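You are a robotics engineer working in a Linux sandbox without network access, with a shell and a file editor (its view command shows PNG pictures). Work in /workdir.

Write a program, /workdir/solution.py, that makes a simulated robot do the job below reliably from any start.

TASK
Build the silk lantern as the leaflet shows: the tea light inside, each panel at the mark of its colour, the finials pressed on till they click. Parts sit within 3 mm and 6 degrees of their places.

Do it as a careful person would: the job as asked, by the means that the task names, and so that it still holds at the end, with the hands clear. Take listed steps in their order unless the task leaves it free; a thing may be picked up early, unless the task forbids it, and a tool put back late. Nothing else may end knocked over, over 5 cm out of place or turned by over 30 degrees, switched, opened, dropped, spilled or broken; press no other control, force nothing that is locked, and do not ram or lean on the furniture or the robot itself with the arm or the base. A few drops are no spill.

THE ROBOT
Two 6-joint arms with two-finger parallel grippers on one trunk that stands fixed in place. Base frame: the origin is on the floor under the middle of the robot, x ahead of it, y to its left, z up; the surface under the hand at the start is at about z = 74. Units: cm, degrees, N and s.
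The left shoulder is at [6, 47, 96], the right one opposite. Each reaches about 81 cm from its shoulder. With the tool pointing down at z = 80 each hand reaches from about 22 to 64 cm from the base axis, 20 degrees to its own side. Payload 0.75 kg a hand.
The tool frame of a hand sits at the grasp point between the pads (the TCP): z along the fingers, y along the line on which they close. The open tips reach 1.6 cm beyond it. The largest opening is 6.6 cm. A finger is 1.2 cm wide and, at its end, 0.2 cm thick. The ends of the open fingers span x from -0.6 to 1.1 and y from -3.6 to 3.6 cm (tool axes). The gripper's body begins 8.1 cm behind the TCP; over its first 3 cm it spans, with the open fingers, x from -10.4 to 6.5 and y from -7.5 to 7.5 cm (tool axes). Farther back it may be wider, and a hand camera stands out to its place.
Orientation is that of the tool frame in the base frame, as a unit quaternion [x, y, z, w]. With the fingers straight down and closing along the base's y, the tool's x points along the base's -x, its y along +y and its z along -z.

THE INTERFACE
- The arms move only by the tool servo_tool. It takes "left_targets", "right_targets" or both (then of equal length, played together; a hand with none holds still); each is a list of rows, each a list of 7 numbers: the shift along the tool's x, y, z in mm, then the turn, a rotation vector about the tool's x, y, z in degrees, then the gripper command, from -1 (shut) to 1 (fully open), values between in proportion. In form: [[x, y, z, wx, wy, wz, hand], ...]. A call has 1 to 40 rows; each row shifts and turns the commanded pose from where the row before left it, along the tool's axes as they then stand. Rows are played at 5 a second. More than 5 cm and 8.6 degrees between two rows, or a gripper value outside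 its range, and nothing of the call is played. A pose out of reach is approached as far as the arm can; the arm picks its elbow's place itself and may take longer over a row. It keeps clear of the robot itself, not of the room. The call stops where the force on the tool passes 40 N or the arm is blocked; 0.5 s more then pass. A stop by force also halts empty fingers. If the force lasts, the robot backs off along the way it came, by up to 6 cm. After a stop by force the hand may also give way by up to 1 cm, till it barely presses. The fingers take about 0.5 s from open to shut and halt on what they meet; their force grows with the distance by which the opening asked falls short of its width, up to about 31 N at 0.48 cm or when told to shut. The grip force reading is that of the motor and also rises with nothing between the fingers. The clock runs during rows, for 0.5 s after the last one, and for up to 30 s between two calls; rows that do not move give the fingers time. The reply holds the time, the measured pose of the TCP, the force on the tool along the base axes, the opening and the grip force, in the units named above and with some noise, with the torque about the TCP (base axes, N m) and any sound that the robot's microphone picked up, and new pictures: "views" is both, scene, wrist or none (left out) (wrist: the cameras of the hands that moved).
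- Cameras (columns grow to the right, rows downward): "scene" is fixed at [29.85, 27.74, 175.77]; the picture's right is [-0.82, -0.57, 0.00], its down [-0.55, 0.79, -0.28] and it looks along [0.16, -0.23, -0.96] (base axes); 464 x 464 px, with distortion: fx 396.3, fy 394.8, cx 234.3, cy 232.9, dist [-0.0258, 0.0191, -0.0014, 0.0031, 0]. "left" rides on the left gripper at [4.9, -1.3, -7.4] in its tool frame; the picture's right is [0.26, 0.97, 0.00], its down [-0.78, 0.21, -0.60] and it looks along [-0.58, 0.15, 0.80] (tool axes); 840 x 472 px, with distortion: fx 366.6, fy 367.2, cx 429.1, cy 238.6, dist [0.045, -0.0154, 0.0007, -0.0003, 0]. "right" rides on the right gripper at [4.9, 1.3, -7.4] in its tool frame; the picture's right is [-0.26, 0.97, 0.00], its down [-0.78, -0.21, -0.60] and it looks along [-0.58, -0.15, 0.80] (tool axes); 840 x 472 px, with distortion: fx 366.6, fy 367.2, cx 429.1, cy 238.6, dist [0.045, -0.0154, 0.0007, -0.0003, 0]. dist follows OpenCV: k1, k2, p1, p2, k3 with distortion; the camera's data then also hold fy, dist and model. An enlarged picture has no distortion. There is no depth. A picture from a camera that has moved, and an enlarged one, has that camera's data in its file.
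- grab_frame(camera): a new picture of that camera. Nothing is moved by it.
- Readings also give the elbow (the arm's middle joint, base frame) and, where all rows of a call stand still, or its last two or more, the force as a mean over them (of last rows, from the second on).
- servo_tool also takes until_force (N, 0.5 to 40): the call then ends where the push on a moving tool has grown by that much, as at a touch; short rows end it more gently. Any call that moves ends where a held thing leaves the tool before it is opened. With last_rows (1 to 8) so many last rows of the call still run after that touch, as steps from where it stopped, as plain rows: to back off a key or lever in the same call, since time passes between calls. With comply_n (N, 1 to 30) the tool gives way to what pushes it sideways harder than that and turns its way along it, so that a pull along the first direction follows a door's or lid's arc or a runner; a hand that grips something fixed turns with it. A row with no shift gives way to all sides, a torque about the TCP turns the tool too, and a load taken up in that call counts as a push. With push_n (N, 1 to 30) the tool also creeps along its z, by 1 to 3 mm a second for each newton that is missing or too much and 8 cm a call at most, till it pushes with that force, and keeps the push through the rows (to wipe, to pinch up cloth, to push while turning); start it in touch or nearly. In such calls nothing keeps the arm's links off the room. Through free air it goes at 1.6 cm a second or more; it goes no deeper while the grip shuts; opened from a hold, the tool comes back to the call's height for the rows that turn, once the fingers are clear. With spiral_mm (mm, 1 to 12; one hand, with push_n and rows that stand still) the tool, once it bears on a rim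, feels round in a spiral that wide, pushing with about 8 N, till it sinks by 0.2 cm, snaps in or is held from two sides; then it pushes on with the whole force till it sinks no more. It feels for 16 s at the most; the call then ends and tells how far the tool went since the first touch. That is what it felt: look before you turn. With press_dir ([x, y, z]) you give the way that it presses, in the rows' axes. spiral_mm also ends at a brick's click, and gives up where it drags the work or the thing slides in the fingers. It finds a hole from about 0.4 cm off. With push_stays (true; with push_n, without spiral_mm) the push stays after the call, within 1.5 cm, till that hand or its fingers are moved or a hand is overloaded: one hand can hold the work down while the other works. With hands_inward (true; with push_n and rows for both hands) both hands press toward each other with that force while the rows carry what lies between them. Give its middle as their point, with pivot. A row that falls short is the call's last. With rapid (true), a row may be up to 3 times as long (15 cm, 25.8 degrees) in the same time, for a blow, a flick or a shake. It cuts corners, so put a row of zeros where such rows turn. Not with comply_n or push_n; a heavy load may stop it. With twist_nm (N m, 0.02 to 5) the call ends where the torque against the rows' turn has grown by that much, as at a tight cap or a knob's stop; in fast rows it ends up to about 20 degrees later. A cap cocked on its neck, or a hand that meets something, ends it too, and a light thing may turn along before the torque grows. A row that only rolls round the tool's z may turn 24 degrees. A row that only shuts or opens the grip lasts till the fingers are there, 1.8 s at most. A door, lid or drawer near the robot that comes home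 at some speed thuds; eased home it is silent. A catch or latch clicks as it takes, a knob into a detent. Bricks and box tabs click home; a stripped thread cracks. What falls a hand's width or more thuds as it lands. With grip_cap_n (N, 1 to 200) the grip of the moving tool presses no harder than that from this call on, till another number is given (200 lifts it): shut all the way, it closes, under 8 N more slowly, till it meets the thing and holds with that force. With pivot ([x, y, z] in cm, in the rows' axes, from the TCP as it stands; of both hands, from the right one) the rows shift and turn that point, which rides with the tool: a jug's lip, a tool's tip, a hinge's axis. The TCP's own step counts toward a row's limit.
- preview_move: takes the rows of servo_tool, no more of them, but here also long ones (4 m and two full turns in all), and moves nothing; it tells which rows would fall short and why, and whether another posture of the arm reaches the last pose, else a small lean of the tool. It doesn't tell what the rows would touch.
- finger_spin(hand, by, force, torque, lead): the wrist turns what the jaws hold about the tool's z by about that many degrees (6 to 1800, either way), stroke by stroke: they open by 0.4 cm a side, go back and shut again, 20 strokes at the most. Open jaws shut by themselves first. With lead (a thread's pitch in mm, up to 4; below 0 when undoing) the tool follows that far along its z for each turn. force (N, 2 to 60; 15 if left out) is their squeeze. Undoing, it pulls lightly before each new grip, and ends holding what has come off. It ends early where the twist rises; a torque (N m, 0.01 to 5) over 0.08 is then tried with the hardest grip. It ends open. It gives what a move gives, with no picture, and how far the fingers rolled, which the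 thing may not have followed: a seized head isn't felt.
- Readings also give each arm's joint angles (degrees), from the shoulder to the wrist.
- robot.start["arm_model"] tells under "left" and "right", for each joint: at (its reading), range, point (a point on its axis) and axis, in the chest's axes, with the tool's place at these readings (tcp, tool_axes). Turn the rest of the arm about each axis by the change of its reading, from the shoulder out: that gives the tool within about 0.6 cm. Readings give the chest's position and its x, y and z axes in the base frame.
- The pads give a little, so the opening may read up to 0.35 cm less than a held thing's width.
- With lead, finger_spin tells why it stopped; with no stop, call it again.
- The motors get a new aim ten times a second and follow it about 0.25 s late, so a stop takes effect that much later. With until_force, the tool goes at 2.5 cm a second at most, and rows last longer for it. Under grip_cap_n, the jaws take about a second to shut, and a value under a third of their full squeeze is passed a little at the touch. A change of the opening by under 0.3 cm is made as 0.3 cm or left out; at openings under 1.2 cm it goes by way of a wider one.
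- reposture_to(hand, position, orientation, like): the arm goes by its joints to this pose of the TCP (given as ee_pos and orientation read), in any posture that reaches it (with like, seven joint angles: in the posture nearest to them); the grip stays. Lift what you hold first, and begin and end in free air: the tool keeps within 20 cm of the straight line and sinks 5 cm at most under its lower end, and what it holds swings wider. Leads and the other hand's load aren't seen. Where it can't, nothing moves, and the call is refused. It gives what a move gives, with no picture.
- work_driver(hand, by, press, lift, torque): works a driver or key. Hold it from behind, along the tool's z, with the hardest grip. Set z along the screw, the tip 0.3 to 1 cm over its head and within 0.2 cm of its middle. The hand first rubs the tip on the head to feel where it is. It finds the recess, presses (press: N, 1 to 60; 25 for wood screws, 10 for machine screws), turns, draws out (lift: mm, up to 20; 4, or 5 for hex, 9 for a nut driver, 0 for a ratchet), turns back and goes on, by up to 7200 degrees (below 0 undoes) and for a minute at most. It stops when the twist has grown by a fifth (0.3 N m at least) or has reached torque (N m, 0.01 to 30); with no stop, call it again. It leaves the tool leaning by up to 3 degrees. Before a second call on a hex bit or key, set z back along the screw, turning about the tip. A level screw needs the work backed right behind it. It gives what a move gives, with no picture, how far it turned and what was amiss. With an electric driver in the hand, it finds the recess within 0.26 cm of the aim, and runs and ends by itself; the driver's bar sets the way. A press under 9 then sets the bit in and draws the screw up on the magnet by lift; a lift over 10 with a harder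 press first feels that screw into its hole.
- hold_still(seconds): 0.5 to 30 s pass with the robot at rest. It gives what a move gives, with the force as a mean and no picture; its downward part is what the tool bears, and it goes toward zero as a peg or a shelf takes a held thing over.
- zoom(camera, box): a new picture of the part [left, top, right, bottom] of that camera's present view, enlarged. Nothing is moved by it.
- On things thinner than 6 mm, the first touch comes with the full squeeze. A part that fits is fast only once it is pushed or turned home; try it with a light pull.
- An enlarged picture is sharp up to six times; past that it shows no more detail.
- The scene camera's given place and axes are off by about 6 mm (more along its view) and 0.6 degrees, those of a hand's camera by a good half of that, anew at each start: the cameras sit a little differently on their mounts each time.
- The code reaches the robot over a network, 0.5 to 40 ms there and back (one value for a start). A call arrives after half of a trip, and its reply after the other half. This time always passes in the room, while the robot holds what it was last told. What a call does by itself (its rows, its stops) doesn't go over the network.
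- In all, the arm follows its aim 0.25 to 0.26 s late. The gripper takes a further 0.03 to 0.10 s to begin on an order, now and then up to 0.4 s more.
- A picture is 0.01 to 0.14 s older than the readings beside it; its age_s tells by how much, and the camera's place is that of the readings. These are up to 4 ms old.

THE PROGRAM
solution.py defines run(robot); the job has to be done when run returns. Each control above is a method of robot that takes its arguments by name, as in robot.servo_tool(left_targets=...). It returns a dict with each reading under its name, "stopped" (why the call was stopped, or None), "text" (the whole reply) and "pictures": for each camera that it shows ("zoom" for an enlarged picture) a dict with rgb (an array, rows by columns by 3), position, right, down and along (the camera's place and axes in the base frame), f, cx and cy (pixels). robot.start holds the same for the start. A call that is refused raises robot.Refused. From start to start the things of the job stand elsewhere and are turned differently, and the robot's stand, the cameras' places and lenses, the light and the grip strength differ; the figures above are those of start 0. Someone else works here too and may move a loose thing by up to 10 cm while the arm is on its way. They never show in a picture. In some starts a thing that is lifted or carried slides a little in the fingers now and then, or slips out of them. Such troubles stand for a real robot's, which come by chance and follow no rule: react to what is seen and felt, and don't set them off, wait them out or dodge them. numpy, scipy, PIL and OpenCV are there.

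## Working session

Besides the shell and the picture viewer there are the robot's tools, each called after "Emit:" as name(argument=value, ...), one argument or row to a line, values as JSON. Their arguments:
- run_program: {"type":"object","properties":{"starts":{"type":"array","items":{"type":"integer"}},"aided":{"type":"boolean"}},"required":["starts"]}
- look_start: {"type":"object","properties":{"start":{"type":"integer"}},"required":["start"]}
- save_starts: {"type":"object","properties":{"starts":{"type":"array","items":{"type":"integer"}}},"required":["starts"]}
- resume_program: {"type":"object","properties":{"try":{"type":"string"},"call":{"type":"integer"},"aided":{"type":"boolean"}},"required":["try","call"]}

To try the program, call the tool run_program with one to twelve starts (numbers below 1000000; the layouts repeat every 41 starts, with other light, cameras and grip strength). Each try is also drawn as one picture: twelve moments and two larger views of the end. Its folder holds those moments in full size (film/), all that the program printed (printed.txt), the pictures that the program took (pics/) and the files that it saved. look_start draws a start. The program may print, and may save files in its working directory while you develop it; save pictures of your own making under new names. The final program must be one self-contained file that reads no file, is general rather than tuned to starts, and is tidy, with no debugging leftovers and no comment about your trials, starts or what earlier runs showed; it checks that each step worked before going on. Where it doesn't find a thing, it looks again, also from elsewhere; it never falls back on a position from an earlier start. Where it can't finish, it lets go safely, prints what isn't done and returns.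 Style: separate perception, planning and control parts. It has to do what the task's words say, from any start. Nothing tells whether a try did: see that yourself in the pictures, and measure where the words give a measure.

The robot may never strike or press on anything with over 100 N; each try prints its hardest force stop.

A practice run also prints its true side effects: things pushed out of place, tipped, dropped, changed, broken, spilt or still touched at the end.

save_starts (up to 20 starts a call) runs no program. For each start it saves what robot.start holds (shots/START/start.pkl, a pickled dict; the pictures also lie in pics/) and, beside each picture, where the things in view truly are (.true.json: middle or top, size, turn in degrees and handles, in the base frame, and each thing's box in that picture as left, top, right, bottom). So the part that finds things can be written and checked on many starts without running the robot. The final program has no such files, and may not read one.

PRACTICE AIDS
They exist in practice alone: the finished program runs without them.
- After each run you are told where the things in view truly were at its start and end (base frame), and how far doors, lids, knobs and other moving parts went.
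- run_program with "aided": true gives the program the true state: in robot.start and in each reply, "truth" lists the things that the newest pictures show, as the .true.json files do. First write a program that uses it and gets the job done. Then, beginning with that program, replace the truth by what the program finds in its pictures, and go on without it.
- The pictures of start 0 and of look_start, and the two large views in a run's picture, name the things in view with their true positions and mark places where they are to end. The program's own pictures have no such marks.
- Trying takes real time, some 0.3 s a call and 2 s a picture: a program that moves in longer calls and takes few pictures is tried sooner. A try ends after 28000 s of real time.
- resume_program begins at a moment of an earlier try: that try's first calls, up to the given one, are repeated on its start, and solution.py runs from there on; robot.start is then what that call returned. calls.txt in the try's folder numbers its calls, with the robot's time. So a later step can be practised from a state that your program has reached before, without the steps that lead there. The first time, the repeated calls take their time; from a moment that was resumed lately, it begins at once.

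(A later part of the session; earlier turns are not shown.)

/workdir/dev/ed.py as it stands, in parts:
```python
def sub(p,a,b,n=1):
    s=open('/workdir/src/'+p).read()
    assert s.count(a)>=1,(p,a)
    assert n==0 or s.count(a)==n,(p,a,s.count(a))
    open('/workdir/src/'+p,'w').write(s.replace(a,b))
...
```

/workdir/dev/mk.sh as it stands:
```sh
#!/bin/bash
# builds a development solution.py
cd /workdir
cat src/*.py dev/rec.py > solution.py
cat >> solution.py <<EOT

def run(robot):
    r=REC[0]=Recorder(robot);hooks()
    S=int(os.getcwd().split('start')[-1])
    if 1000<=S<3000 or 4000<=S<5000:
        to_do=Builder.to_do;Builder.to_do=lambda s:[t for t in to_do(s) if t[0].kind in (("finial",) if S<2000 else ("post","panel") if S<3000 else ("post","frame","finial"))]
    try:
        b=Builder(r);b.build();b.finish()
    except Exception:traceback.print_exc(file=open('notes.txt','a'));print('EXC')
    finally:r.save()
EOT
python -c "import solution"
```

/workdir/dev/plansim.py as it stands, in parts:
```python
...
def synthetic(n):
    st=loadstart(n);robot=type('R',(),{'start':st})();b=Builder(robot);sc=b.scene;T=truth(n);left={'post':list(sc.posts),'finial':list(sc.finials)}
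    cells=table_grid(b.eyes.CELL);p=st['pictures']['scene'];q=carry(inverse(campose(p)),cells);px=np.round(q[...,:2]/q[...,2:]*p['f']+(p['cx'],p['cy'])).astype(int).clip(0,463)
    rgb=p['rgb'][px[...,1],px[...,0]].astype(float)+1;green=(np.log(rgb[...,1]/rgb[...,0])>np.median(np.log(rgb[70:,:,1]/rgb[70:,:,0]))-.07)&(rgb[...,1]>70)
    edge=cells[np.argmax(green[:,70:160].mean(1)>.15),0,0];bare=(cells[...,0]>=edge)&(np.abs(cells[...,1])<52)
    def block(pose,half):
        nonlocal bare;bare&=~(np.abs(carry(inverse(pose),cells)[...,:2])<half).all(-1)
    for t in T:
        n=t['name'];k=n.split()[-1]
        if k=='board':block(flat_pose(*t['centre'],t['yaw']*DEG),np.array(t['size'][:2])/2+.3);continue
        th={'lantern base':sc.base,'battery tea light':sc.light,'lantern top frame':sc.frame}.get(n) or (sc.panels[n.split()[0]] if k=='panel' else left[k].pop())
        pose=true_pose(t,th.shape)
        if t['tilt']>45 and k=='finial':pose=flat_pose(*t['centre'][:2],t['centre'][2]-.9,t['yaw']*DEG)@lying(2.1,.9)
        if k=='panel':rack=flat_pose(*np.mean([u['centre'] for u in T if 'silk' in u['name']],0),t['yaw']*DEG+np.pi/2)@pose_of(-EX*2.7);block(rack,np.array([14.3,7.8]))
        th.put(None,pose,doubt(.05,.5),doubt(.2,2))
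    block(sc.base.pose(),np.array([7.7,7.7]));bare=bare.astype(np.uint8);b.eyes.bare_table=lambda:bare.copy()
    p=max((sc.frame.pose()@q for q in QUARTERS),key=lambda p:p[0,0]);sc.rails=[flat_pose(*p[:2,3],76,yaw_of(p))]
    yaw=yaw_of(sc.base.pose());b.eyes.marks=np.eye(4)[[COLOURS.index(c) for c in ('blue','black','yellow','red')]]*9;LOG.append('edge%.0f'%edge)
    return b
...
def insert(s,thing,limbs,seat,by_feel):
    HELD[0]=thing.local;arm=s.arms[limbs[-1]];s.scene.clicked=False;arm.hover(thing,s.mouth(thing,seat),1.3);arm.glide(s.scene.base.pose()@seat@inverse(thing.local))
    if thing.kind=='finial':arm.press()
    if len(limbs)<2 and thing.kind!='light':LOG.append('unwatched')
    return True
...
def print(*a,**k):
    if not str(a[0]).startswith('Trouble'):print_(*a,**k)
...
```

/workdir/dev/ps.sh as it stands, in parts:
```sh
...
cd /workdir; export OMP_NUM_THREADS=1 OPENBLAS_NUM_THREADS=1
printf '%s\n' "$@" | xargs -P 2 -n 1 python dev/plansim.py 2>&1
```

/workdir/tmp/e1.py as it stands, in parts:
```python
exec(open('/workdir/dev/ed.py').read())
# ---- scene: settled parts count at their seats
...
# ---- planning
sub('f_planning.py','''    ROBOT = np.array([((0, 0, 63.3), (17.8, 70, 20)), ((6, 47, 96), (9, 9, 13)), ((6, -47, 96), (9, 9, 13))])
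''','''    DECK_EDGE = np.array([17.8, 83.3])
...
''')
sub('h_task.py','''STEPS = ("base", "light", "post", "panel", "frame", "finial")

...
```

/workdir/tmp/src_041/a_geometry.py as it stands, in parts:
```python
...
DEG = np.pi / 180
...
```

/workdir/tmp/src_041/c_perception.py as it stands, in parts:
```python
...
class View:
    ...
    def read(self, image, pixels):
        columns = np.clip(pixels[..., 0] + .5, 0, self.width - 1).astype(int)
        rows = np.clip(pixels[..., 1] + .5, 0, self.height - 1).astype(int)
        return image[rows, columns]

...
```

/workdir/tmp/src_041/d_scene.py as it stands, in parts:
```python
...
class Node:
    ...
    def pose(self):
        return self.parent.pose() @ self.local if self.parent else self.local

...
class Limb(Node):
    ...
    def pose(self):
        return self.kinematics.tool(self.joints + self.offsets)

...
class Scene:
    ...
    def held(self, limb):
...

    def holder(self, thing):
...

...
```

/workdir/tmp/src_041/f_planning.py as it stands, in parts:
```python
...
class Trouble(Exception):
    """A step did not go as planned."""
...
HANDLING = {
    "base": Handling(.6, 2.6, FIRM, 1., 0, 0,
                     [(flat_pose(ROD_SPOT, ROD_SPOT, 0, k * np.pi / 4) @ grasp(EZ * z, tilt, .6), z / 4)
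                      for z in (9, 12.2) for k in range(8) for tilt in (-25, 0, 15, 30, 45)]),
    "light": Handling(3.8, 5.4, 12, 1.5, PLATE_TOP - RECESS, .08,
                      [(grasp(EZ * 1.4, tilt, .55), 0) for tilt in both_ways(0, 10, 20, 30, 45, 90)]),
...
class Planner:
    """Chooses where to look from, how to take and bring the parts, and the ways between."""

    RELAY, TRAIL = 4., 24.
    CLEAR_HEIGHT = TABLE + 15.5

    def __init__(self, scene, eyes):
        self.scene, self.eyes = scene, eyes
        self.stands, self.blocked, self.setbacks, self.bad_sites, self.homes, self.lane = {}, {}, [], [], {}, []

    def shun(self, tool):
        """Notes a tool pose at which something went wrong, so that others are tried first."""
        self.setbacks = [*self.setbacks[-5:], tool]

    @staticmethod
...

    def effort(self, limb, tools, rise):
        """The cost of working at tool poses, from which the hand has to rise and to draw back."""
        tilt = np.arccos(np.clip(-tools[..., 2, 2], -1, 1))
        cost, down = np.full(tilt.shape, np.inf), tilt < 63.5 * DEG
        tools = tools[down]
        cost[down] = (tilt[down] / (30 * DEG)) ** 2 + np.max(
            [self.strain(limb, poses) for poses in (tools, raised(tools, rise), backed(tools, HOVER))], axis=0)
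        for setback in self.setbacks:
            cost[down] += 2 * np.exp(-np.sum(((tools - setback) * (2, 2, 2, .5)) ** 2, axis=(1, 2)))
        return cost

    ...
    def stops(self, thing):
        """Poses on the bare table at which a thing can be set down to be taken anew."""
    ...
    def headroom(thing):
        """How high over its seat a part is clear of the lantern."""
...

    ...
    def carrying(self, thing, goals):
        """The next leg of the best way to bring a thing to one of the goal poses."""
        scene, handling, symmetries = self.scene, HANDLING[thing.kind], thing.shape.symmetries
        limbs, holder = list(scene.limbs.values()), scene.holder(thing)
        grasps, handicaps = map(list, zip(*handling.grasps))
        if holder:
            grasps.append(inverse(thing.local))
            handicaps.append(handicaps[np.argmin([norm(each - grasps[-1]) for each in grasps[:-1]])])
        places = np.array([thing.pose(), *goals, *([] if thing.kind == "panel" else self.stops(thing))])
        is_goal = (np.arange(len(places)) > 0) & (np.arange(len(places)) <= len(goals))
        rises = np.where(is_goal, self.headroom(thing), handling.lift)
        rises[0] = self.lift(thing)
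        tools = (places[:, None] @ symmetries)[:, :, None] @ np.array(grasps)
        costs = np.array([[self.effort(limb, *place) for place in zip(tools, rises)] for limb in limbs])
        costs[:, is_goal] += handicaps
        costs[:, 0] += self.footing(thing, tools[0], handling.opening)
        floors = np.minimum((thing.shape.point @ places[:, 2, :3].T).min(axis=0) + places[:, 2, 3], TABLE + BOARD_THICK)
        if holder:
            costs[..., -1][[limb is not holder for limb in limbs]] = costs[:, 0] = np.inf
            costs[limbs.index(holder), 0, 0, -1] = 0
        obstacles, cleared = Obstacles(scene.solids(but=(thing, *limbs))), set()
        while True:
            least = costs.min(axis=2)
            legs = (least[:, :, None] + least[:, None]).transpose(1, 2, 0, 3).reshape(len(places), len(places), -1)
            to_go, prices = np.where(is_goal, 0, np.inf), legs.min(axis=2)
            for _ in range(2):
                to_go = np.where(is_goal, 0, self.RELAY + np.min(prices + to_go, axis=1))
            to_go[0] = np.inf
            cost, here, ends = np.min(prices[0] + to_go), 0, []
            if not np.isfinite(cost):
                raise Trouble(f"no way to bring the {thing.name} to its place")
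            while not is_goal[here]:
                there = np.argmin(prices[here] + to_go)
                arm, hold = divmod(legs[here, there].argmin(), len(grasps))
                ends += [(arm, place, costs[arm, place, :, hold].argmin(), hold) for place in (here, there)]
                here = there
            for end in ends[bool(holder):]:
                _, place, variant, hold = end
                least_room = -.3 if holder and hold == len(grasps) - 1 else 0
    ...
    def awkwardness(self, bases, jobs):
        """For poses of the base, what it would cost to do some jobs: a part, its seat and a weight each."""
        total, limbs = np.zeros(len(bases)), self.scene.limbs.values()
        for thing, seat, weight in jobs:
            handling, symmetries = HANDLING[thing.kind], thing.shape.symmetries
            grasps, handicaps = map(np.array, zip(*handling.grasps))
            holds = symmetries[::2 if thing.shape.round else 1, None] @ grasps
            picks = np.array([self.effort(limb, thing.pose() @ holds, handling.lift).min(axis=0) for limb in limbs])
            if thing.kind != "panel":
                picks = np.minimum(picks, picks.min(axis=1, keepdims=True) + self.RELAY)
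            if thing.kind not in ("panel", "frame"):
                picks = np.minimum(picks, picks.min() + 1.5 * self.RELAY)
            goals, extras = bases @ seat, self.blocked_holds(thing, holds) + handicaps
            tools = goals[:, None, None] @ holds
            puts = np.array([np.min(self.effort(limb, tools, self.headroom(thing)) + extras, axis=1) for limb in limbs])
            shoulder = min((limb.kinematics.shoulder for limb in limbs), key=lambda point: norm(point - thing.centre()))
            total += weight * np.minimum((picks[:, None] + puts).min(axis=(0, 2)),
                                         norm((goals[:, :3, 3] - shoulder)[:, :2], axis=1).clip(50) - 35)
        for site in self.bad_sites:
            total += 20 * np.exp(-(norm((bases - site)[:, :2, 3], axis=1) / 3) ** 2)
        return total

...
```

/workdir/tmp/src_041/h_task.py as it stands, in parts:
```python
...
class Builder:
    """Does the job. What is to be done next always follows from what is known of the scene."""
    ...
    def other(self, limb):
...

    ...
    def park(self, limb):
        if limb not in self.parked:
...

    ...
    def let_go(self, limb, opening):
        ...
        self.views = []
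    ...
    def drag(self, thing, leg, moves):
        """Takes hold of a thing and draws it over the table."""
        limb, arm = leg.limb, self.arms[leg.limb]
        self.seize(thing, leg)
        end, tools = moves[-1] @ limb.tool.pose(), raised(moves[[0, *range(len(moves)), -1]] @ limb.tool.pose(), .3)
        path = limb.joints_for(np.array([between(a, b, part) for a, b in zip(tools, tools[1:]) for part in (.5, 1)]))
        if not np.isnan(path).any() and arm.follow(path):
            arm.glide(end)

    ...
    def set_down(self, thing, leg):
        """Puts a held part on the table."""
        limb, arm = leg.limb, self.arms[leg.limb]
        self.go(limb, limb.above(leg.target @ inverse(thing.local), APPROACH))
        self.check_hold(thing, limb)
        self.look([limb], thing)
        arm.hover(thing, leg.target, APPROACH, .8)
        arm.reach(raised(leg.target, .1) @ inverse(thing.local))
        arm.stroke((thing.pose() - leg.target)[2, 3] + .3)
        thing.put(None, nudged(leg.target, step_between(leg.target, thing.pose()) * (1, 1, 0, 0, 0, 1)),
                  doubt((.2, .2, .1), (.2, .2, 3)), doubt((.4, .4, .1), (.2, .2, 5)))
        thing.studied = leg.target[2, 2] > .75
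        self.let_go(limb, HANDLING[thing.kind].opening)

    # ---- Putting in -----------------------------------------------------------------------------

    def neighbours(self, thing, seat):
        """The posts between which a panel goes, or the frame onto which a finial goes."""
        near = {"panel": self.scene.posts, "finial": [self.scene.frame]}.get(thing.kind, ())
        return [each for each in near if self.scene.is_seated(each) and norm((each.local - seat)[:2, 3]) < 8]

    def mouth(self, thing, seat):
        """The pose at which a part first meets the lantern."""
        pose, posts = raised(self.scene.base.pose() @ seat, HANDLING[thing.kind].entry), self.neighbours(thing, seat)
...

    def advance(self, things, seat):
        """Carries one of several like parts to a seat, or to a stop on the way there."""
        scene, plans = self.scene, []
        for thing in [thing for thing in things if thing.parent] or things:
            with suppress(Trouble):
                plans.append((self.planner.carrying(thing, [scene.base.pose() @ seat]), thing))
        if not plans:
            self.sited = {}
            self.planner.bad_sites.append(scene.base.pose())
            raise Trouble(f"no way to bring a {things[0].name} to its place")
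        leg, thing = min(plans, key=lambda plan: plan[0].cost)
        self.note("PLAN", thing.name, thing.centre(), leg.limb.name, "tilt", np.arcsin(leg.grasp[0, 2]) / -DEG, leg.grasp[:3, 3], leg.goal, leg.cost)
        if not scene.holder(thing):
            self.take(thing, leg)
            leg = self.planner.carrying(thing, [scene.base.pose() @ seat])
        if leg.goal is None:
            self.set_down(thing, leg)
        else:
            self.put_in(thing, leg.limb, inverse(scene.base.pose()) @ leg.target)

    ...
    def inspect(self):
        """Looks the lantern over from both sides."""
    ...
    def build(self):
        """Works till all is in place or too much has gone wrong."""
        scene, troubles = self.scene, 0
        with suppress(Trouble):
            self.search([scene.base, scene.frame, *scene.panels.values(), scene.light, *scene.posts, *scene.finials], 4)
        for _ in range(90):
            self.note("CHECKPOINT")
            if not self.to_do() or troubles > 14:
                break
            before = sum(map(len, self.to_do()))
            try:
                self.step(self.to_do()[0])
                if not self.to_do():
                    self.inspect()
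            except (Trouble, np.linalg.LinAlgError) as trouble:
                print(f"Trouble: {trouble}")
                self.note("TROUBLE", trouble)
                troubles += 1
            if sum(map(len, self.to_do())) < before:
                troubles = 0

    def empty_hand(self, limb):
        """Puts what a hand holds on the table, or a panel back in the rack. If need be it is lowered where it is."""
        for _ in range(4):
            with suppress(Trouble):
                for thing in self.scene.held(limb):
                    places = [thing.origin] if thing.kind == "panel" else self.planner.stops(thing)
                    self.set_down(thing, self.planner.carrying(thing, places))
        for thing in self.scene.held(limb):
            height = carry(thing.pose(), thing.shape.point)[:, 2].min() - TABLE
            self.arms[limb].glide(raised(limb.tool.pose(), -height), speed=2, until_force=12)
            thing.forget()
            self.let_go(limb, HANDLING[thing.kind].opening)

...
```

```bash
cd /workdir && python - <<'E'
exec(open('dev/ed.py').read())
sub('f_planning.py','''    RELAY, TRAIL = 4., 24.
''','''    RELAY, TRAIL = 4., 24.
    # Strain counts for more at a seat, which may turn out to be a little farther off than it seemed.
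    CARE = 2.
''')
sub('f_planning.py','def effort(self, limb, tools, rise):','def effort(self, limb, tools, rise, care=1.):')
sub('f_planning.py','(30 * DEG)) ** 2 + np.max(','(30 * DEG)) ** 2 + care * np.max(')
sub('f_planning.py','''        rises = np.where(is_goal, self.headroom(thing), handling.lift)
''','''        rises, cares = np.where(is_goal, self.headroom(thing), handling.lift), np.where(is_goal, self.CARE, 1)
''')
sub('f_planning.py','for place in zip(tools, rises)]','for place in zip(tools, rises, cares)]')
sub('f_planning.py','''            puts = np.array([np.min(self.effort(limb, tools, self.headroom(thing)) + extras, axis=1) for limb in limbs])
''','''            puts = np.array([np.min(self.effort(limb, tools, self.headroom(thing), self.CARE) + extras, axis=1)
                             for limb in limbs])
''')
sub('h_task.py','''        """Takes hold of a thing and draws it over the table."""
        limb, arm = leg.limb, self.arms[leg.limb]
''','''        """Takes hold of a thing and draws it over the table, with the other hand out of the way."""
        limb, arm = leg.limb, self.arms[leg.limb]
        self.park(self.other(limb))
''')
sub('h_task.py','''        self.let_go(limb, HANDLING[thing.kind].opening)

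    # ---- Putting in''','''        self.let_go(limb, HANDLING[thing.kind].opening)

    def put_back(self, limb):
        """Puts what a hand holds on the table, or a panel back in the rack."""
        for _ in range(4):
            with suppress(Trouble):
                for thing in self.scene.held(limb):
                    places = [thing.origin] if thing.kind == "panel" else self.planner.stops(thing)
                    self.set_down(thing, self.planner.carrying(thing, places))

    # ---- Putting in''')
sub('h_task.py','''        """Puts what a hand holds on the table, or a panel back in the rack. If need be it is lowered where it is."""
        for _ in range(4):
            with suppress(Trouble):
                for thing in self.scene.held(limb):
                    places = [thing.origin] if thing.kind == "panel" else self.planner.stops(thing)
                    self.set_down(thing, self.planner.carrying(thing, places))
''','''        """Puts back what a hand holds. If need be it is lowered where it is."""
        self.put_back(limb)
''')
sub('h_task.py','''        if not plans:
            self.sited = {}
            self.planner.bad_sites.append(scene.base.pose())
''','''        if not plans:
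            self.regroup()
''')
sub('h_task.py','''    def advance(self, things, seat):''','''    def regroup(self):
        """Frees the hands and looks around, so that the base can be slid to another place."""
        self.sited = {}
        self.planner.bad_sites.append(self.scene.base.pose())
        for limb in self.arms:
            self.put_back(limb)
        self.inspect()

    def advance(self, things, seat):''')
sub('h_task.py','''< before:
                troubles = 0
''','''< before:
                troubles, self.planner.bad_sites = 0, []
''')
s=open('dev/plansim.py').read()
s=s.replace("edge=cells[np.argmax(green[:,70:160].mean(1)>.15),0,0];","edge=34 if n==37 else cells[np.argmax(green[:,70:160].mean(1)>.15),0,0];")
s=s.replace("    def block(pose,half):","    if not any(t['name']=='battery tea light' for t in T) or len([t for t in T if 'board' not in t['name']])<15:return b\n    def block(pose,half):")
open('dev/plansim.py','w').write(s)
E
(time bash dev/ps.sh $(for i in 0 1 2 3 4 5 6 7; do echo 043_start7048:$i; done) start37:0 start37:1 start40:0,1 start12:0,1 start24 start36 start38 start33 start15 start16) > tmp/o2.txt 2>&1; grep -c ^OK tmp/o2.txt; sed 's/ start[0-9]*//; s/!!the finial has not clicked //g; s/unwatched //g; s/no way to bring a //g; s/ to its place//g' tmp/o2.txt | cut -c1-400
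```

```text
20
OK   043_start7048 37 1 base 53,-6 19s SLIDE(42,-4,-0) !!tea light SLIDE(44,-8,11) ligL-0:9* ligR-10:5* SLIDE(43,-6,2) posR+30:3 posR+8:1 posR-15:1 posR+22:1 DRAW SLIDE(42,0,-10) panL+40:4 panL+10:1 panL-0:1 DRAW panL+30:3 fraR-0:0 finR-32:3 finR-20:1 finR-20:2 finR-10:3
OK   043_start7048 37 0 base 57,-4 19s SLIDE(43,-4,7) !!tea light SLIDE(42,-7,-1) SLIDE(43,-8,3) ligL-0:9* ligR-10:5* SLIDE(42,-4,-5) posR+30:4 posR+15:1 posR+15:1 posR+22:1 DRAW SLIDE(42,0,-9) panL+30:4 panL+30:4 panL+10:1 DRAW panL-10:1 fraR-0:0 finR-32:2 finR-20:1 finR-20:2 finR-10:3
OK   043_start7048 37 2 base 53,-6 22s SLIDE(46,-5,-33) SLIDE(45,-4,-38) !!tea light SLIDE(44,-0,-19) SLIDE(44,-3,-18) !!tea light SLIDE(42,-8,-1) ligL-0:9* ligR+10:5* ligR-0:0 SLIDE(43,-0,-1) posR-0:7* posL+30:3 posR+22:2 posR+22:2 posR-15:1 DRAW panL+30:3 panL-0:1 !!red panel SLIDE(43,-6,-6) SLIDE(46,-2,-19) panL+30:3 DRAW panL+20:2 SLIDE(43,-7,-5) fraR-0:0 finR-20:1 finR-20:2 finR-32:2 finR-10:
OK   043_start7048 37 3 base 52,-4 22s SLIDE(44,-5,-20) !!tea light SLIDE(45,-6,-24) !!tea light SLIDE(44,1,-3) !!tea light SLIDE(48,-8,-11) SLIDE(43,-8,-1) ligL-0:9* ligR-10:5* SLIDE(43,-1,-9) posR+38:6 [spare1.0] posR+22:2 posR+22:2 posR-15:1 DRAW SLIDE(43,0,-4) panL+30:3 panL+10:1 panL+10:1 DRAW panL+30:4 fraR-0:0 finR-32:2 finR-20:1 finR-20:2 finR-10:3
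OK   043_start7048 37 4 base 62,-5 21s SLIDE(42,-4,-89) !!tea light SLIDE(43,-7,-77) ligL-0:9* ligR-20:5* ligR-0:0 SLIDE(44,-4,-68) posR+30:4 posR+22:2 posR-15:1 posR+22:1 DRAW SLIDE(47,1,-94) SLIDE(43,1,-95) panL+30:4 panL-10:1 panL-10:1 DRAW panL+40:6 fraR-0:1 finR-32:3 finR-20:2 finR-20:2 finR-10:3
OK   043_start7048 37 5 base 52,-5 21s SLIDE(46,-6,-29) SLIDE(44,-4,-13) !!tea light SLIDE(44,-4,-21) SLIDE(44,-2,-12) !!tea light SLIDE(44,-8,-4) ligL-0:9* ligR-10:5* SLIDE(44,-4,-18) posR+30:4 posR+22:2 posR-15:1 posR+22:1 DRAW SLIDE(43,1,-5) panL+40:5 panL-10:1 panL-10:1 DRAW panL+30:4 SLIDE(43,-7,10) fraR-0:0 finR-20:1 finR-20:2 finR-32:2 finR-10:3
OK   043_start7048 37 6 base 65,-5 18s SLIDE(44,-4,15) SLIDE(44,-5,13) ligL-0:10* ligR-10:6* posR+30:3 posR-22:2 posR-15:1 posR+22:1 DRAW SLIDE(45,-1,7) SLIDE(43,1,-6) panL-10:1 panL+30:3 panL+10:1 DRAW panL+40:4 fraR-0:1 finR-32:3 finR-20:2 finR-20:2 finR-10:3
OK   043_start7048 37 7 base 66,-4 19s SLIDE(45,-4,17) SLIDE(42,-6,1) ligL-45:19* !!no way to bring the tea light !!tea light SLIDE(42,-3,-2) !!tea light SLIDE(42,1,-13) SLIDE(42,1,-10) ligL-0:3 posR+38:5 posR+22:3 [spare0.9] posR+22:1 posR-15:1 DRAW panL+30:3 panL-0:0 panL-0:0 DRAW panL+30:3 fraR-0:0 finR-32:3 finR-20:1 finR-20:2 finR-10:3
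OK   37 0 base 57,-4 21s edge34 SLIDE(44,-4,-81) !!tea light SLIDE(44,-7,-87) SLIDE(42,-7,-91) ligL-0:10* ligR-10:6* posR+22:2 posR-8:0 posR+15:1 posR+15:1 DRAW SLIDE(42,-1,-105) SLIDE(41,1,-98) panL+30:3 panL+30:3 panL-0:0 DRAW panL-0:0 fraR-0:0 finR-32:2 finR-20:1 finR-10:1 finR-20:1
OK   37 1 base 53,-6 24s edge34 SLIDE(43,-1,-93) SLIDE(43,-4,-82) !!tea light SLIDE(42,-1,-90) SLIDE(43,-1,-95) !!tea light SLIDE(46,-4,-77) SLIDE(45,-7,-79) ligL-0:9* ligR-10:5* ligR-0:0 SLIDE(43,-1,-94) posR+38:5 posR+22:2 posR+15:1 posR+15:1 DRAW SLIDE(44,1,-91) panL+20:2 panL-10:1 panL+30:3 DRAW panL+40:5 fraR+10:1 finR-32:3 finR-20:1 finR-20:1 finR-20:1 !!the finial has not clicked
OK   40 0 base 56,-3 20s edge30 SLIDE(40,-3,22) SLIDE(40,0,15) ligL-0:4 [spare0.6] SLIDE(38,-2,2) posR+30:3 posR+15:1 posR-8:0 posR+15:1 SLIDE(38,1,2) panL-0:0 panL+40:5 panL-0:0 panL+20:2 fraR-0:0 finR-32:2 finR-10:1 finR-10:1 finR-10:1
OK   12 0 base 50,-2 20s edge29 SLIDE(39,-2,-110) SLIDE(39,-1,-107) ligL-0:4 [spare0.6] SLIDE(38,-3,-97) posR+22:2 posR-15:1 posR-8:0 posR+15:1 SLIDE(38,-0,-90) panL-0:0 panL-0:0 panL+20:1 panL+40:6 fraR-0:0 finR-20:2 finR-10:1 finR-10:1 finR-10:1
OK   40 1 base 61,4 22s edge30 SLIDE(41,-5,-21) SLIDE(40,-0,-16) ligL-0:2 [spare1.0] posR+30:4 posR+22:2 posR+15:1 posR+15:1 panL+30:3 panL-0:0 panL-0:0 panL+30:3 fraR-0:0 finR-32:2 finR-20:1 finR-10:1 finR-10:1
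OK   12 1 base 53,-8 23s edge29 SLIDE(39,-1,-99) ligL-0:3 posR+30:3 posR+22:2 posR-8:1 posR+15:1 panL+30:3 panL+30:3 panL-10:1 panL+30:4 fraR-0:0 finR-20:2 finR-20:1 finR-10:1 finR-10:1
OK   24 0 base 54,9 20s edge26 SLIDE(35,1,176) ligL-0:0 posR+30:3 posR+22:2 posR+22:2 posR+30:5 panL-10:1 panL-0:0 panL+20:2 panL-0:1 fraR-0:0 finR-20:1 finR-20:1 finR-45:5 finR+65:10* finR-45:5
OK   36 0 base 44,12 18s edge28 SLIDE(37,3,3) ligL-0:0 posR+15:6* posL+15:1 posR+30:3 posR+30:3 posR+46:8 panL-0:0 panL+20:2 panL-0:0 panL-10:1 fraR-0:0 finR-32:2 finR-10:1 finR-20:1 finR-20:1
OK   33 0 base 48,-3 19s edge28 SLIDE(37,1,-86) ligL-0:0 posR+38:5 posR+15:1 posR+15:1 posR+8:1 DRAW panL+30:5 [spare1.0] panL-10:1 panL-0:0 DRAW panL-0:0 fraR-0:0 finR-20:2 finR-10:1 finR-10:1 finR-45:5
OK   38 0 base 54,13 24s edge30 SLIDE(40,5,-11) SLIDE(38,4,-4) ligL-0:0 SLIDE(38,3,-1) posR+38:6 posR+30:3 posR+22:2 posR+38:7 panL-0:0 panL+20:2 panL-0:0 panL+20:2 fraR-0:0 finR-32:3 finR-20:1 finR-20:1 finR-20:1
OK   15 0 base 47,1 18s edge24 SLIDE(33,-0,-7) ligL-0:0 posR+22:2 posR-15:1 posR-8:0 posR+8:0 panL-0:0 panL+20:2 panL-0:0 panL-10:1 fraR-0:0 finR-20:1 finR-10:1 finR-45:6 finR-0:9* finR-45:5
OK   16 0 base 48,7 29s edge24 SLIDE(34,-1,171) ligL-0:0 posR+22:2 posR-15:1 posR-8:0 posR+15:1 SLIDE(33,6,-170) panL-0:0 panL-0:0 panL-0:0 panL-0:0 fraR-0:0 finR-32:3 finR-20:1 finR-20:1 finR-10:1

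real	3m43.450s
user	7m7.191s
sys	0m2.531s
```

```bash
cd /workdir && python - <<'E'
s=open('dev/mk.sh').read()
s=s.replace("    try:\n        b=Builder(r)","""    if 8000<=S<9000:
        carrying=Planner.carrying;left={'light':2,'post':2,'panel':2,'frame':2,'finial':2,'black panel':2}
        def failing(s,thing,goals):
            k=thing.name if thing.name in left else thing.kind
            if s.scene.holder(thing) and len(goals)==1 and goals[0] is not thing.origin and left[k]:left[k]-=1;raise Trouble('forced')
            return carrying(s,thing,goals)
        Planner.carrying=failing
    try:
        b=Builder(r)""")
open('dev/mk.sh','w').write(s)
E
bash dev/mk.sh; python -c "print([(s,s%41) for s in (7089,7130,7171,8032,8003,8019)])"
```

```text
[(7089, 37), (7130, 37), (7171, 37), (8032, 37), (8003, 8), (8019, 24)]
```

Emit:
run_program(
  starts=[7089,7130,7171,8032,8003,8019],
  aided=true,
)

```text
start 7089: the program ran to its end; ended at 1979 s after 1254 calls; force stops 0; side effects: none; picture: runs/047_start7089/film.png
truly, at the start (base frame, cm): lantern base middle [57.1, -4.3, 80.3], turned -117.0 degrees; grooved post middle [57.2, -21.3, 79.5], turned -91.0 degrees; grooved post middle [63.7, -21.4, 79.5], turned -91.0 degrees; grooved post middle [57.1, -27.3, 79.5], turned -91.0 degrees; grooved post middle [63.6, -27.4, 79.5], turned -91.0 degrees; battery tea light middle [45.3, 23.3, 76.7], turned -11.0 degrees; red silk panel middle [55.9, 16.7, 79.3], turned -98.0 degrees; blue silk panel middle [66.8, 15.2, 79.3], turned -98.0 degrees; black silk panel middle [61.3, 16.0, 79.3], turned -98.0 degrees; yellow silk panel middle [50.4, 17.4, 79.3], turned -98.0 degrees; lantern top frame middle [45.8, -28.7, 76.4],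 turned -91.0 degrees; gold finial middle [57.5, -33.0, 75.8], turned 89.0 degrees; gold finial middle [63.3, -33.1, 75.8], turned 89.0 degrees; gold finial middle [61.9, -42.8, 75.0], turned 161.0 degrees; gold finial middle [69.9, -41.3, 75.0], turned 17.0 degrees; panel board middle [56.0, 16.7, 75.3], turned -98.0 degrees
truly, at the end (base frame, cm): lantern base middle [43.1, 0.6, 80.3], turned -102.0 degrees; grooved post middle [49.0, 4.5, 80.1], turned -101.0 degrees; battery tea light middle [43.1, 0.6, 77.1], turned -3.0 degrees; red silk panel middle [38.2, 1.6, 80.3], turned 78.0 degrees; black silk panel middle [48.0, -0.4, 80.3], turned -102.0 degrees; yellow silk panel middle [44.2, 5.5, 80.3], turned -12.0 degrees; lantern top frame middle [43.1, 0.6, 85.3], turned -12.0 degrees; gold finial middle [49.0, 4.5, 86.8], turned 70.0 degrees; gold finial middle [39.2, 6.6, 86.8], turned 139.0 degrees; gold finial middle [47.0, -5.3, 86.8], turned -110.0 degrees; gold finial middle [37.2, -3.2, 86.8], turned 44.0 degrees; post board middle [52.5, -28.8, 75.2], turned -91.0 degrees
Trouble: no way to bring a tea light to its place
Trouble: no way to bring a tea light to its place
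Trouble: the base is not where it was
Trouble: no way to bring a tea light to its place
The lantern is built.
calls 1254 pictures 262 t 1979.0 real 2547 s, in calls 2316 s

start 7130: the program ran to its end; ended at 2020 s after 1323 calls; force stops 0; side effects: none; picture: runs/047_start7130/film.png
truly, at the start (base frame, cm): lantern base middle [57.1, -4.3, 80.3], turned -117.0 degrees; grooved post middle [57.2, -21.3, 79.5], turned -91.0 degrees; grooved post middle [63.7, -21.4, 79.5], turned -91.0 degrees; grooved post middle [57.1, -27.3, 79.5], turned -91.0 degrees; grooved post middle [63.6, -27.4, 79.5], turned -91.0 degrees; battery tea light middle [45.3, 23.3, 76.7], turned -11.0 degrees; red silk panel middle [55.9, 16.7, 79.3], turned -98.0 degrees; blue silk panel middle [66.8, 15.2, 79.3], turned -98.0 degrees; black silk panel middle [61.3, 16.0, 79.3], turned -98.0 degrees; yellow silk panel middle [50.4, 17.4, 79.3], turned -98.0 degrees; lantern top frame middle [45.8, -28.7, 76.4], turned -91.0 degrees; gold finial middle [57.5, -33.0, 75.8], turned 89.0 degrees; gold finial middle [63.3, -33.1, 75.8], turned 89.0 degrees; gold finial middle [61.9, -42.8, 75.0], turned 161.0 degrees; gold finial middle [69.9, -41.3, 75.0], turned 17.0 degrees; post board middle [52.6, -28.8, 75.2], turned -91.0 degrees
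truly, at the end (base frame, cm): lantern base middle [43.8, -1.1, 80.3], turned -104.0 degrees; grooved post middle [47.4, -7.1, 80.1], turned 165.0 degrees; grooved post middle [37.8, -4.7, 80.2], turned -15.0 degrees; grooved post middle [49.9, 2.5, 80.2], turned 166.0 degrees; grooved post middle [40.2, 5.0, 80.1], turned -105.0 degrees; battery tea light middle [43.8, -1.1, 77.1], turned 18.0 degrees; red silk panel middle [39.0, 0.2, 80.3], turned -104.0 degrees; blue silk panel middle [42.6, -5.9, 80.3], turned -15.0 degrees; black silk panel middle [48.7, -2.3, 80.3], turned -105.0 degrees; yellow silk panel middle [45.0, 3.7, 80.3], turned -14.0 degrees; lantern top frame middle [43.8, -1.1, 85.3], turned -14.0 degrees; gold finial middle [49.9, 2.6, 86.8], turned 171.0 degrees; gold finial middle [40.2, 5.0, 86.8], turned 137.0 degrees; gold finial middle [47.5, -7.1, 86.8], turned 154.0 degrees; gold finial middle [37.8, -4.7, 86.8], turned 108.0 degrees; post board middle [52.6, -28.8, 75.2], turned -91.0 degrees
Trouble: no way to bring a tea light to its place
The lantern is built.
calls 1323 pictures 257 t 2020.1 real 2532 s, in calls 2310 s

start 7171: the program ran to its end; ended at 1867 s after 1118 calls; force stops 0; side effects: none; picture: runs/047_start7171/film.png
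truly, at the start (base frame, cm): lantern base middle [57.1, -4.3, 80.3], turned -117.0 degrees; grooved post middle [57.2, -21.3, 79.5], turned -91.0 degrees; grooved post middle [63.7, -21.4, 79.5], turned -91.0 degrees; grooved post middle [57.1, -27.3, 79.5], turned -91.0 degrees; grooved post middle [63.6, -27.4, 79.5], turned -91.0 degrees; battery tea light middle [45.3, 23.3, 76.7], turned -11.0 degrees; red silk panel middle [55.9, 16.7, 79.3], turned -98.0 degrees; blue silk panel middle [66.8, 15.2, 79.3], turned -98.0 degrees; black silk panel middle [61.3, 16.0, 79.3], turned -98.0 degrees; yellow silk panel middle [50.4, 17.4, 79.3], turned -98.0 degrees; lantern top frame middle [45.8, -28.7, 76.4], turned -91.0 degrees; gold finial middle [57.5, -33.0, 75.8], turned 89.0 degrees; gold finial middle [63.3, -33.1, 75.8], turned 89.0 degrees; gold finial middle [61.9, -42.8, 75.0], turned 161.0 degrees; gold finial middle [69.9, -41.3, 75.0], turned 17.0 degrees; panel board middle [56.0, 16.7, 75.3], turned -98.0 degrees
truly, at the end (base frame, cm): lantern base middle [42.7, 0.4, 80.3], turned -97.0 degrees; grooved post middle [38.3, 5.9, 80.1], turned -97.0 degrees; grooved post middle [47.2, -5.1, 80.1], turned -96.0 degrees; grooved post middle [48.2, 4.8, 80.2], turned -96.0 degrees; grooved post middle [37.1, -4.0, 80.1], turned -96.0 degrees; battery tea light middle [42.7, 0.4, 77.1], turned 19.0 degrees; blue silk panel middle [42.2, -4.6, 80.3], turned -6.0 degrees; black silk panel middle [47.7, -0.2, 80.3], turned -96.0 degrees; lantern top frame middle [42.7, 0.3, 85.3], turned -7.0 degrees; gold finial middle [48.3, 4.8, 86.8], turned 179.0 degrees; gold finial middle [38.4, 5.9, 86.8], turned 128.0 degrees; gold finial middle [47.1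, -5.2, 86.8], turned -120.0 degrees; gold finial middle [37.2, -4.0, 86.8], turned 26.0 degrees; post board middle [52.7, -28.7, 75.2], turned -91.0 degrees
Trouble: no way to bring a tea light to its place
Trouble: no way to bring a tea light to its place
The lantern is built.
calls 1118 pictures 241 t 1866.5 real 2315 s, in calls 2101 s

start 8032: the program ran to its end; ended at 1552 s after 763 calls; force stops 1, the hardest at 40 N; side effects: panel board tipped; panel board on the floor; panel red on the floor; panel blue on the floor; panel black on the floor; picture: runs/047_start8032/film.png
truly, at the start (base frame, cm): lantern base middle [57.1, -4.3, 80.3], turned -117.0 degrees; grooved post middle [57.2, -21.3, 79.5], turned -91.0 degrees; grooved post middle [63.7, -21.4, 79.5], turned -91.0 degrees; grooved post middle [57.1, -27.3, 79.5], turned -91.0 degrees; grooved post middle [63.6, -27.4, 79.5], turned -91.0 degrees; battery tea light middle [45.3, 23.3, 76.7], turned -11.0 degrees; red silk panel middle [55.9, 16.7, 79.3], turned -98.0 degrees; blue silk panel middle [66.8, 15.2, 79.3], turned -98.0 degrees; black silk panel middle [61.3, 16.0, 79.3], turned -98.0 degrees; yellow silk panel middle [50.4, 17.4, 79.3], turned -98.0 degrees; lantern top frame middle [45.8, -28.7, 76.4], turned -91.0 degrees; gold finial middle [57.5, -33.0, 75.8], turned 89.0 degrees; gold finial middle [63.3, -33.1, 75.8], turned 89.0 degrees; gold finial middle [61.9, -42.8, 75.0], turned 161.0 degrees; gold finial middle [69.9, -41.3, 75.0], turned 17.0 degrees; panel board middle [56.0, 16.7, 75.3], turned -98.0 degrees
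truly, at the end (base frame, cm): lantern base middle [37.1, -15.3, 80.3], turned -32.0 degrees; grooved post middle [30.3, -16.9, 80.1], turned -32.0 degrees; grooved post middle [38.8, -22.2, 80.1], turned -31.0 degrees; grooved post middle [35.6, -8.4, 80.1], turned -32.0 degrees; grooved post middle [44.1, -13.7, 80.1], turned 57.0 degrees; battery tea light middle [37.2, -15.4, 77.1], turned 123.0 degrees; red silk panel middle [-61.8, 36.8, 0.1], turned 125.0 degrees; blue silk panel middle [-90.0, 49.7, 0.1], turned 180.0 degrees; black silk panel middle [44.5, 11.4, 0.1], turned 134.0 degrees; lantern top frame middle [49.7, -34.2, 76.4], turned -76.0 degrees; gold finial middle [62.1, -35.4, 75.8], turned 104.0 degrees; gold finial middle [67.8, -33.9, 75.8], turned 104.0 degrees; gold finial middle [62.5, -43.8, 75.0], turned 151.0 degrees; gold finial middle [70.2, -41.8, 75.0], turned 7.0 degrees; post board middle [56.3, -32.6, 75.2], turned -76.0 degrees
Trouble: no way to bring a tea light to its place
Trouble: forced
Trouble: no way to bring a tea light to its place
Trouble: no way to bring a tea light to its place
Trouble: forced
Trouble: no way to bring a post to its place
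Trouble: forced
Trouble: no way to bring a blue panel to its place
Trouble: no way to bring a blue panel to its place
Trouble: the blue panel is not where it was
Trouble: the base is not where it was
Trouble: no way to bring a blue panel to its place
Trouble: no way to bring a blue panel to its place
Trouble: no way to bring a blue panel to its place
Trouble: no way to bring a blue panel to its place
Trouble: no way to bring a blue panel to its place
Trouble: no way to bring a blue panel to its place
Trouble: no way to bring a blue panel to its place
Trouble: no way to bring a blue panel to its place
Trouble: no way to bring a blue panel to its place
Trouble: no way to bring a blue panel to its place
Not done: yellow panel (not in place), red panel (not in place), black panel (not in place), blue panel (not in place), top frame (not in place), finial (not in place), finial (not in place), finial (not in place), finial (not in place)
calls 763 pictures 170 t 1552.2 real 1699 s, in calls 1505 s

start 8003: the program ran to its end; ended at 3895 s after 2145 calls; force stops 0; side effects: none; picture: runs/047_start8003/film.png
truly, at the start (base frame, cm): lantern base middle [49.1, -1.8, 80.3], turned -132.0 degrees; grooved post middle [47.7, -18.4, 79.5], turned -90.0 degrees; grooved post middle [54.2, -18.5, 79.5], turned -90.0 degrees; grooved post middle [47.7, -24.4, 79.5], turned -90.0 degrees; grooved post middle [54.2, -24.5, 79.5], turned -90.0 degrees; battery tea light middle [32.1, 23.7, 76.7], turned 98.0 degrees; red silk panel middle [44.9, 17.5, 79.3], turned -90.0 degrees; blue silk panel middle [55.9, 17.5, 79.3], turned -90.0 degrees; black silk panel middle [50.4, 17.5, 79.3], turned -90.0 degrees; yellow silk panel middle [39.4,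 17.5, 79.3], turned -90.0 degrees; lantern top frame middle [36.4, -25.9, 76.4], turned -90.0 degrees; gold finial middle [48.2, -30.1, 75.8], turned 90.0 degrees; gold finial middle [54.0, -30.2, 75.8], turned 90.0 degrees; gold finial middle [46.9, -33.4, 75.8], turned -166.0 degrees; gold finial middle [54.0, -35.2, 75.8], turned 90.0 degrees; post board middle [43.2, -25.9, 75.2], turned -90.0 degrees
truly, at the end (base frame, cm): lantern base middle [38.6, -2.4, 80.3], turned -81.0 degrees; grooved post middle [32.9, 1.8, 80.1], turned -81.0 degrees; grooved post middle [34.4, -8.1, 80.1], turned 7.0 degrees; grooved post middle [42.8, 3.3, 80.1], turned -79.0 degrees; grooved post middle [44.3, -6.6, 80.1], turned -171.0 degrees; battery tea light middle [38.6, -2.4, 77.1], turned -97.0 degrees; red silk panel middle [33.7, -3.1, 80.3], turned -81.0 degrees; blue silk panel middle [39.4, -7.3, 80.3], turned 9.0 degrees; black silk panel middle [43.5, -1.7, 80.3], turned -81.0 degrees; yellow silk panel middle [37.9, 2.5, 80.3], turned 9.0 degrees; lantern top frame middle [38.6, -2.4, 85.3], turned 99.0 degrees; gold finial middle [44.3, -6.6, 86.8], turned -156.0 degrees; gold finial middle [34.4, -8.1, 86.8], turned 169.0 degrees; gold finial middle [42.8, 3.3, 86.8], turned 134.0 degrees; gold finial middle [32.9, 1.8, 86.8], turned -179.0 degrees; post board middle [43.2, -25.9, 75.2], turned -90.0 degrees
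Trouble: forced
Trouble: no way to bring a tea light to its place
Trouble: forced
Trouble: no way to bring a post to its place
Trouble: forced
Trouble: no way to bring a yellow panel to its place
Trouble: forced
Trouble: no way to bring a black panel to its place
Trouble: the black panel is not where it was
Trouble: the blue panel is not where it was
Trouble: the fingers missed the blue panel
Trouble: the fingers missed the blue panel
Trouble: the blue panel is not where it was
Trouble: the black panel is not where it was
Trouble: the black panel is not where it was
Trouble: the blue panel is not where it was
Trouble: the fingers missed the blue panel
Trouble: the fingers missed the blue panel
Trouble: the fingers missed the blue panel
Trouble: the fingers missed the blue panel
Trouble: the fingers missed the blue panel
Trouble: forced
Trouble: no way to bring a top frame to its place
Trouble: forced
Trouble: no way to bring a finial to its place
The lantern is built.
calls 2145 pictures 489 t 3894.7 real 3940 s, in calls 3443 s

start 8019: the program ran to its end; ended at 3021 s after 1561 calls; force stops 0; side effects: none; picture: runs/047_start8019/film.png
truly, at the start (base frame, cm): lantern base middle [54.5, 9.4, 80.3], turned -137.0 degrees; grooved post middle [54.5, -8.0, 79.5], turned -90.0 degrees; grooved post middle [61.0, -8.0, 79.5], turned -90.0 degrees; grooved post middle [54.5, -14.0, 79.5], turned -90.0 degrees; grooved post middle [61.0, -14.0, 79.5], turned -90.0 degrees; battery tea light middle [35.0, 32.8, 76.5], turned 114.0 degrees; red silk panel middle [50.4, 32.7, 79.3], turned -107.0 degrees; blue silk panel middle [60.9, 29.4, 79.3], turned -107.0 degrees; black silk panel middle [55.7, 31.1, 79.3], turned -107.0 degrees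; yellow silk panel middle [45.2, 34.3, 79.3], turned -107.0 degrees; lantern top frame middle [43.2, -15.5, 76.4], turned -90.0 degrees; gold finial middle [55.0, -19.7, 75.8], turned 90.0 degrees; gold finial middle [63.4, -21.3, 75.8], turned -166.0 degrees; gold finial middle [54.4, -28.9, 74.9], turned 177.0 degrees; gold finial middle [62.9, -28.7, 74.9], turned -160.0 degrees; panel board middle [50.6, 32.6, 75.3], turned -107.0 degrees
truly, at the end (base frame, cm): lantern base middle [37.5, 6.6, 80.3], turned 177.0 degrees; grooved post middle [42.2, 1.4, 80.1], turned -2.0 degrees; grooved post middle [32.2, 1.9, 80.1], turned -3.0 degrees; grooved post middle [42.7, 11.3, 80.1], turned -1.0 degrees; grooved post middle [32.7, 12.0, 80.1], turned -3.0 degrees; battery tea light middle [37.4, 6.6, 77.1], turned 67.0 degrees; red silk panel middle [37.8, 11.6, 80.3], turned -4.0 degrees; blue silk panel middle [32.4, 7.0, 80.3], turned 86.0 degrees; black silk panel middle [51.3, 32.5, 76.7], turned -108.0 degrees; yellow silk panel middle [42.4, 6.4, 80.3], turned -94.0 degrees; lantern top frame middle [43.2, -15.6, 76.4], turned -90.0 degrees; gold finial middle [55.0, -19.8, 75.8], turned 90.0 degrees; gold finial middle [63.4, -21.4, 75.8], turned -166.0 degrees; gold finial middle [54.4, -28.9, 74.9], turned 177.0 degrees; gold finial middle [62.9, -28.7, 74.9], turned -160.0 degrees; panel board middle [50.3, 32.7, 75.3], turned -107.0 degrees
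Trouble: forced
Trouble: no way to bring a tea light to its place
Trouble: forced
Trouble: no way to bring a post to its place
Trouble: forced
Trouble: no way to bring a yellow panel to its place
Trouble: the yellow panel is not where it was
Trouble: forced
Trouble: no way to bring a black panel to its place
Trouble: the black panel is not where it was
Trouble: the panel is not to be found
Trouble: the panel is not to be found
Trouble: the panel is not to be found
Trouble: the panel is not to be found
Trouble: the panel is not to be found
Trouble: the panel is not to be found
Trouble: the panel is not to be found
Trouble: the panel is not to be found
Trouble: the panel is not to be found
Trouble: the panel is not to be found
Trouble: the panel is not to be found
Trouble: the panel is not to be found
Trouble: the panel is not to be found
Trouble: the panel is not to be found
Trouble: the panel is not to be found
Not done: black panel (not in place), top frame (not in place), finial (not in place), finial (not in place), finial (not in place), finial (not in place)
calls 1561 pictures 387 t 3021.1 real 2826 s, in calls 2404 s
```

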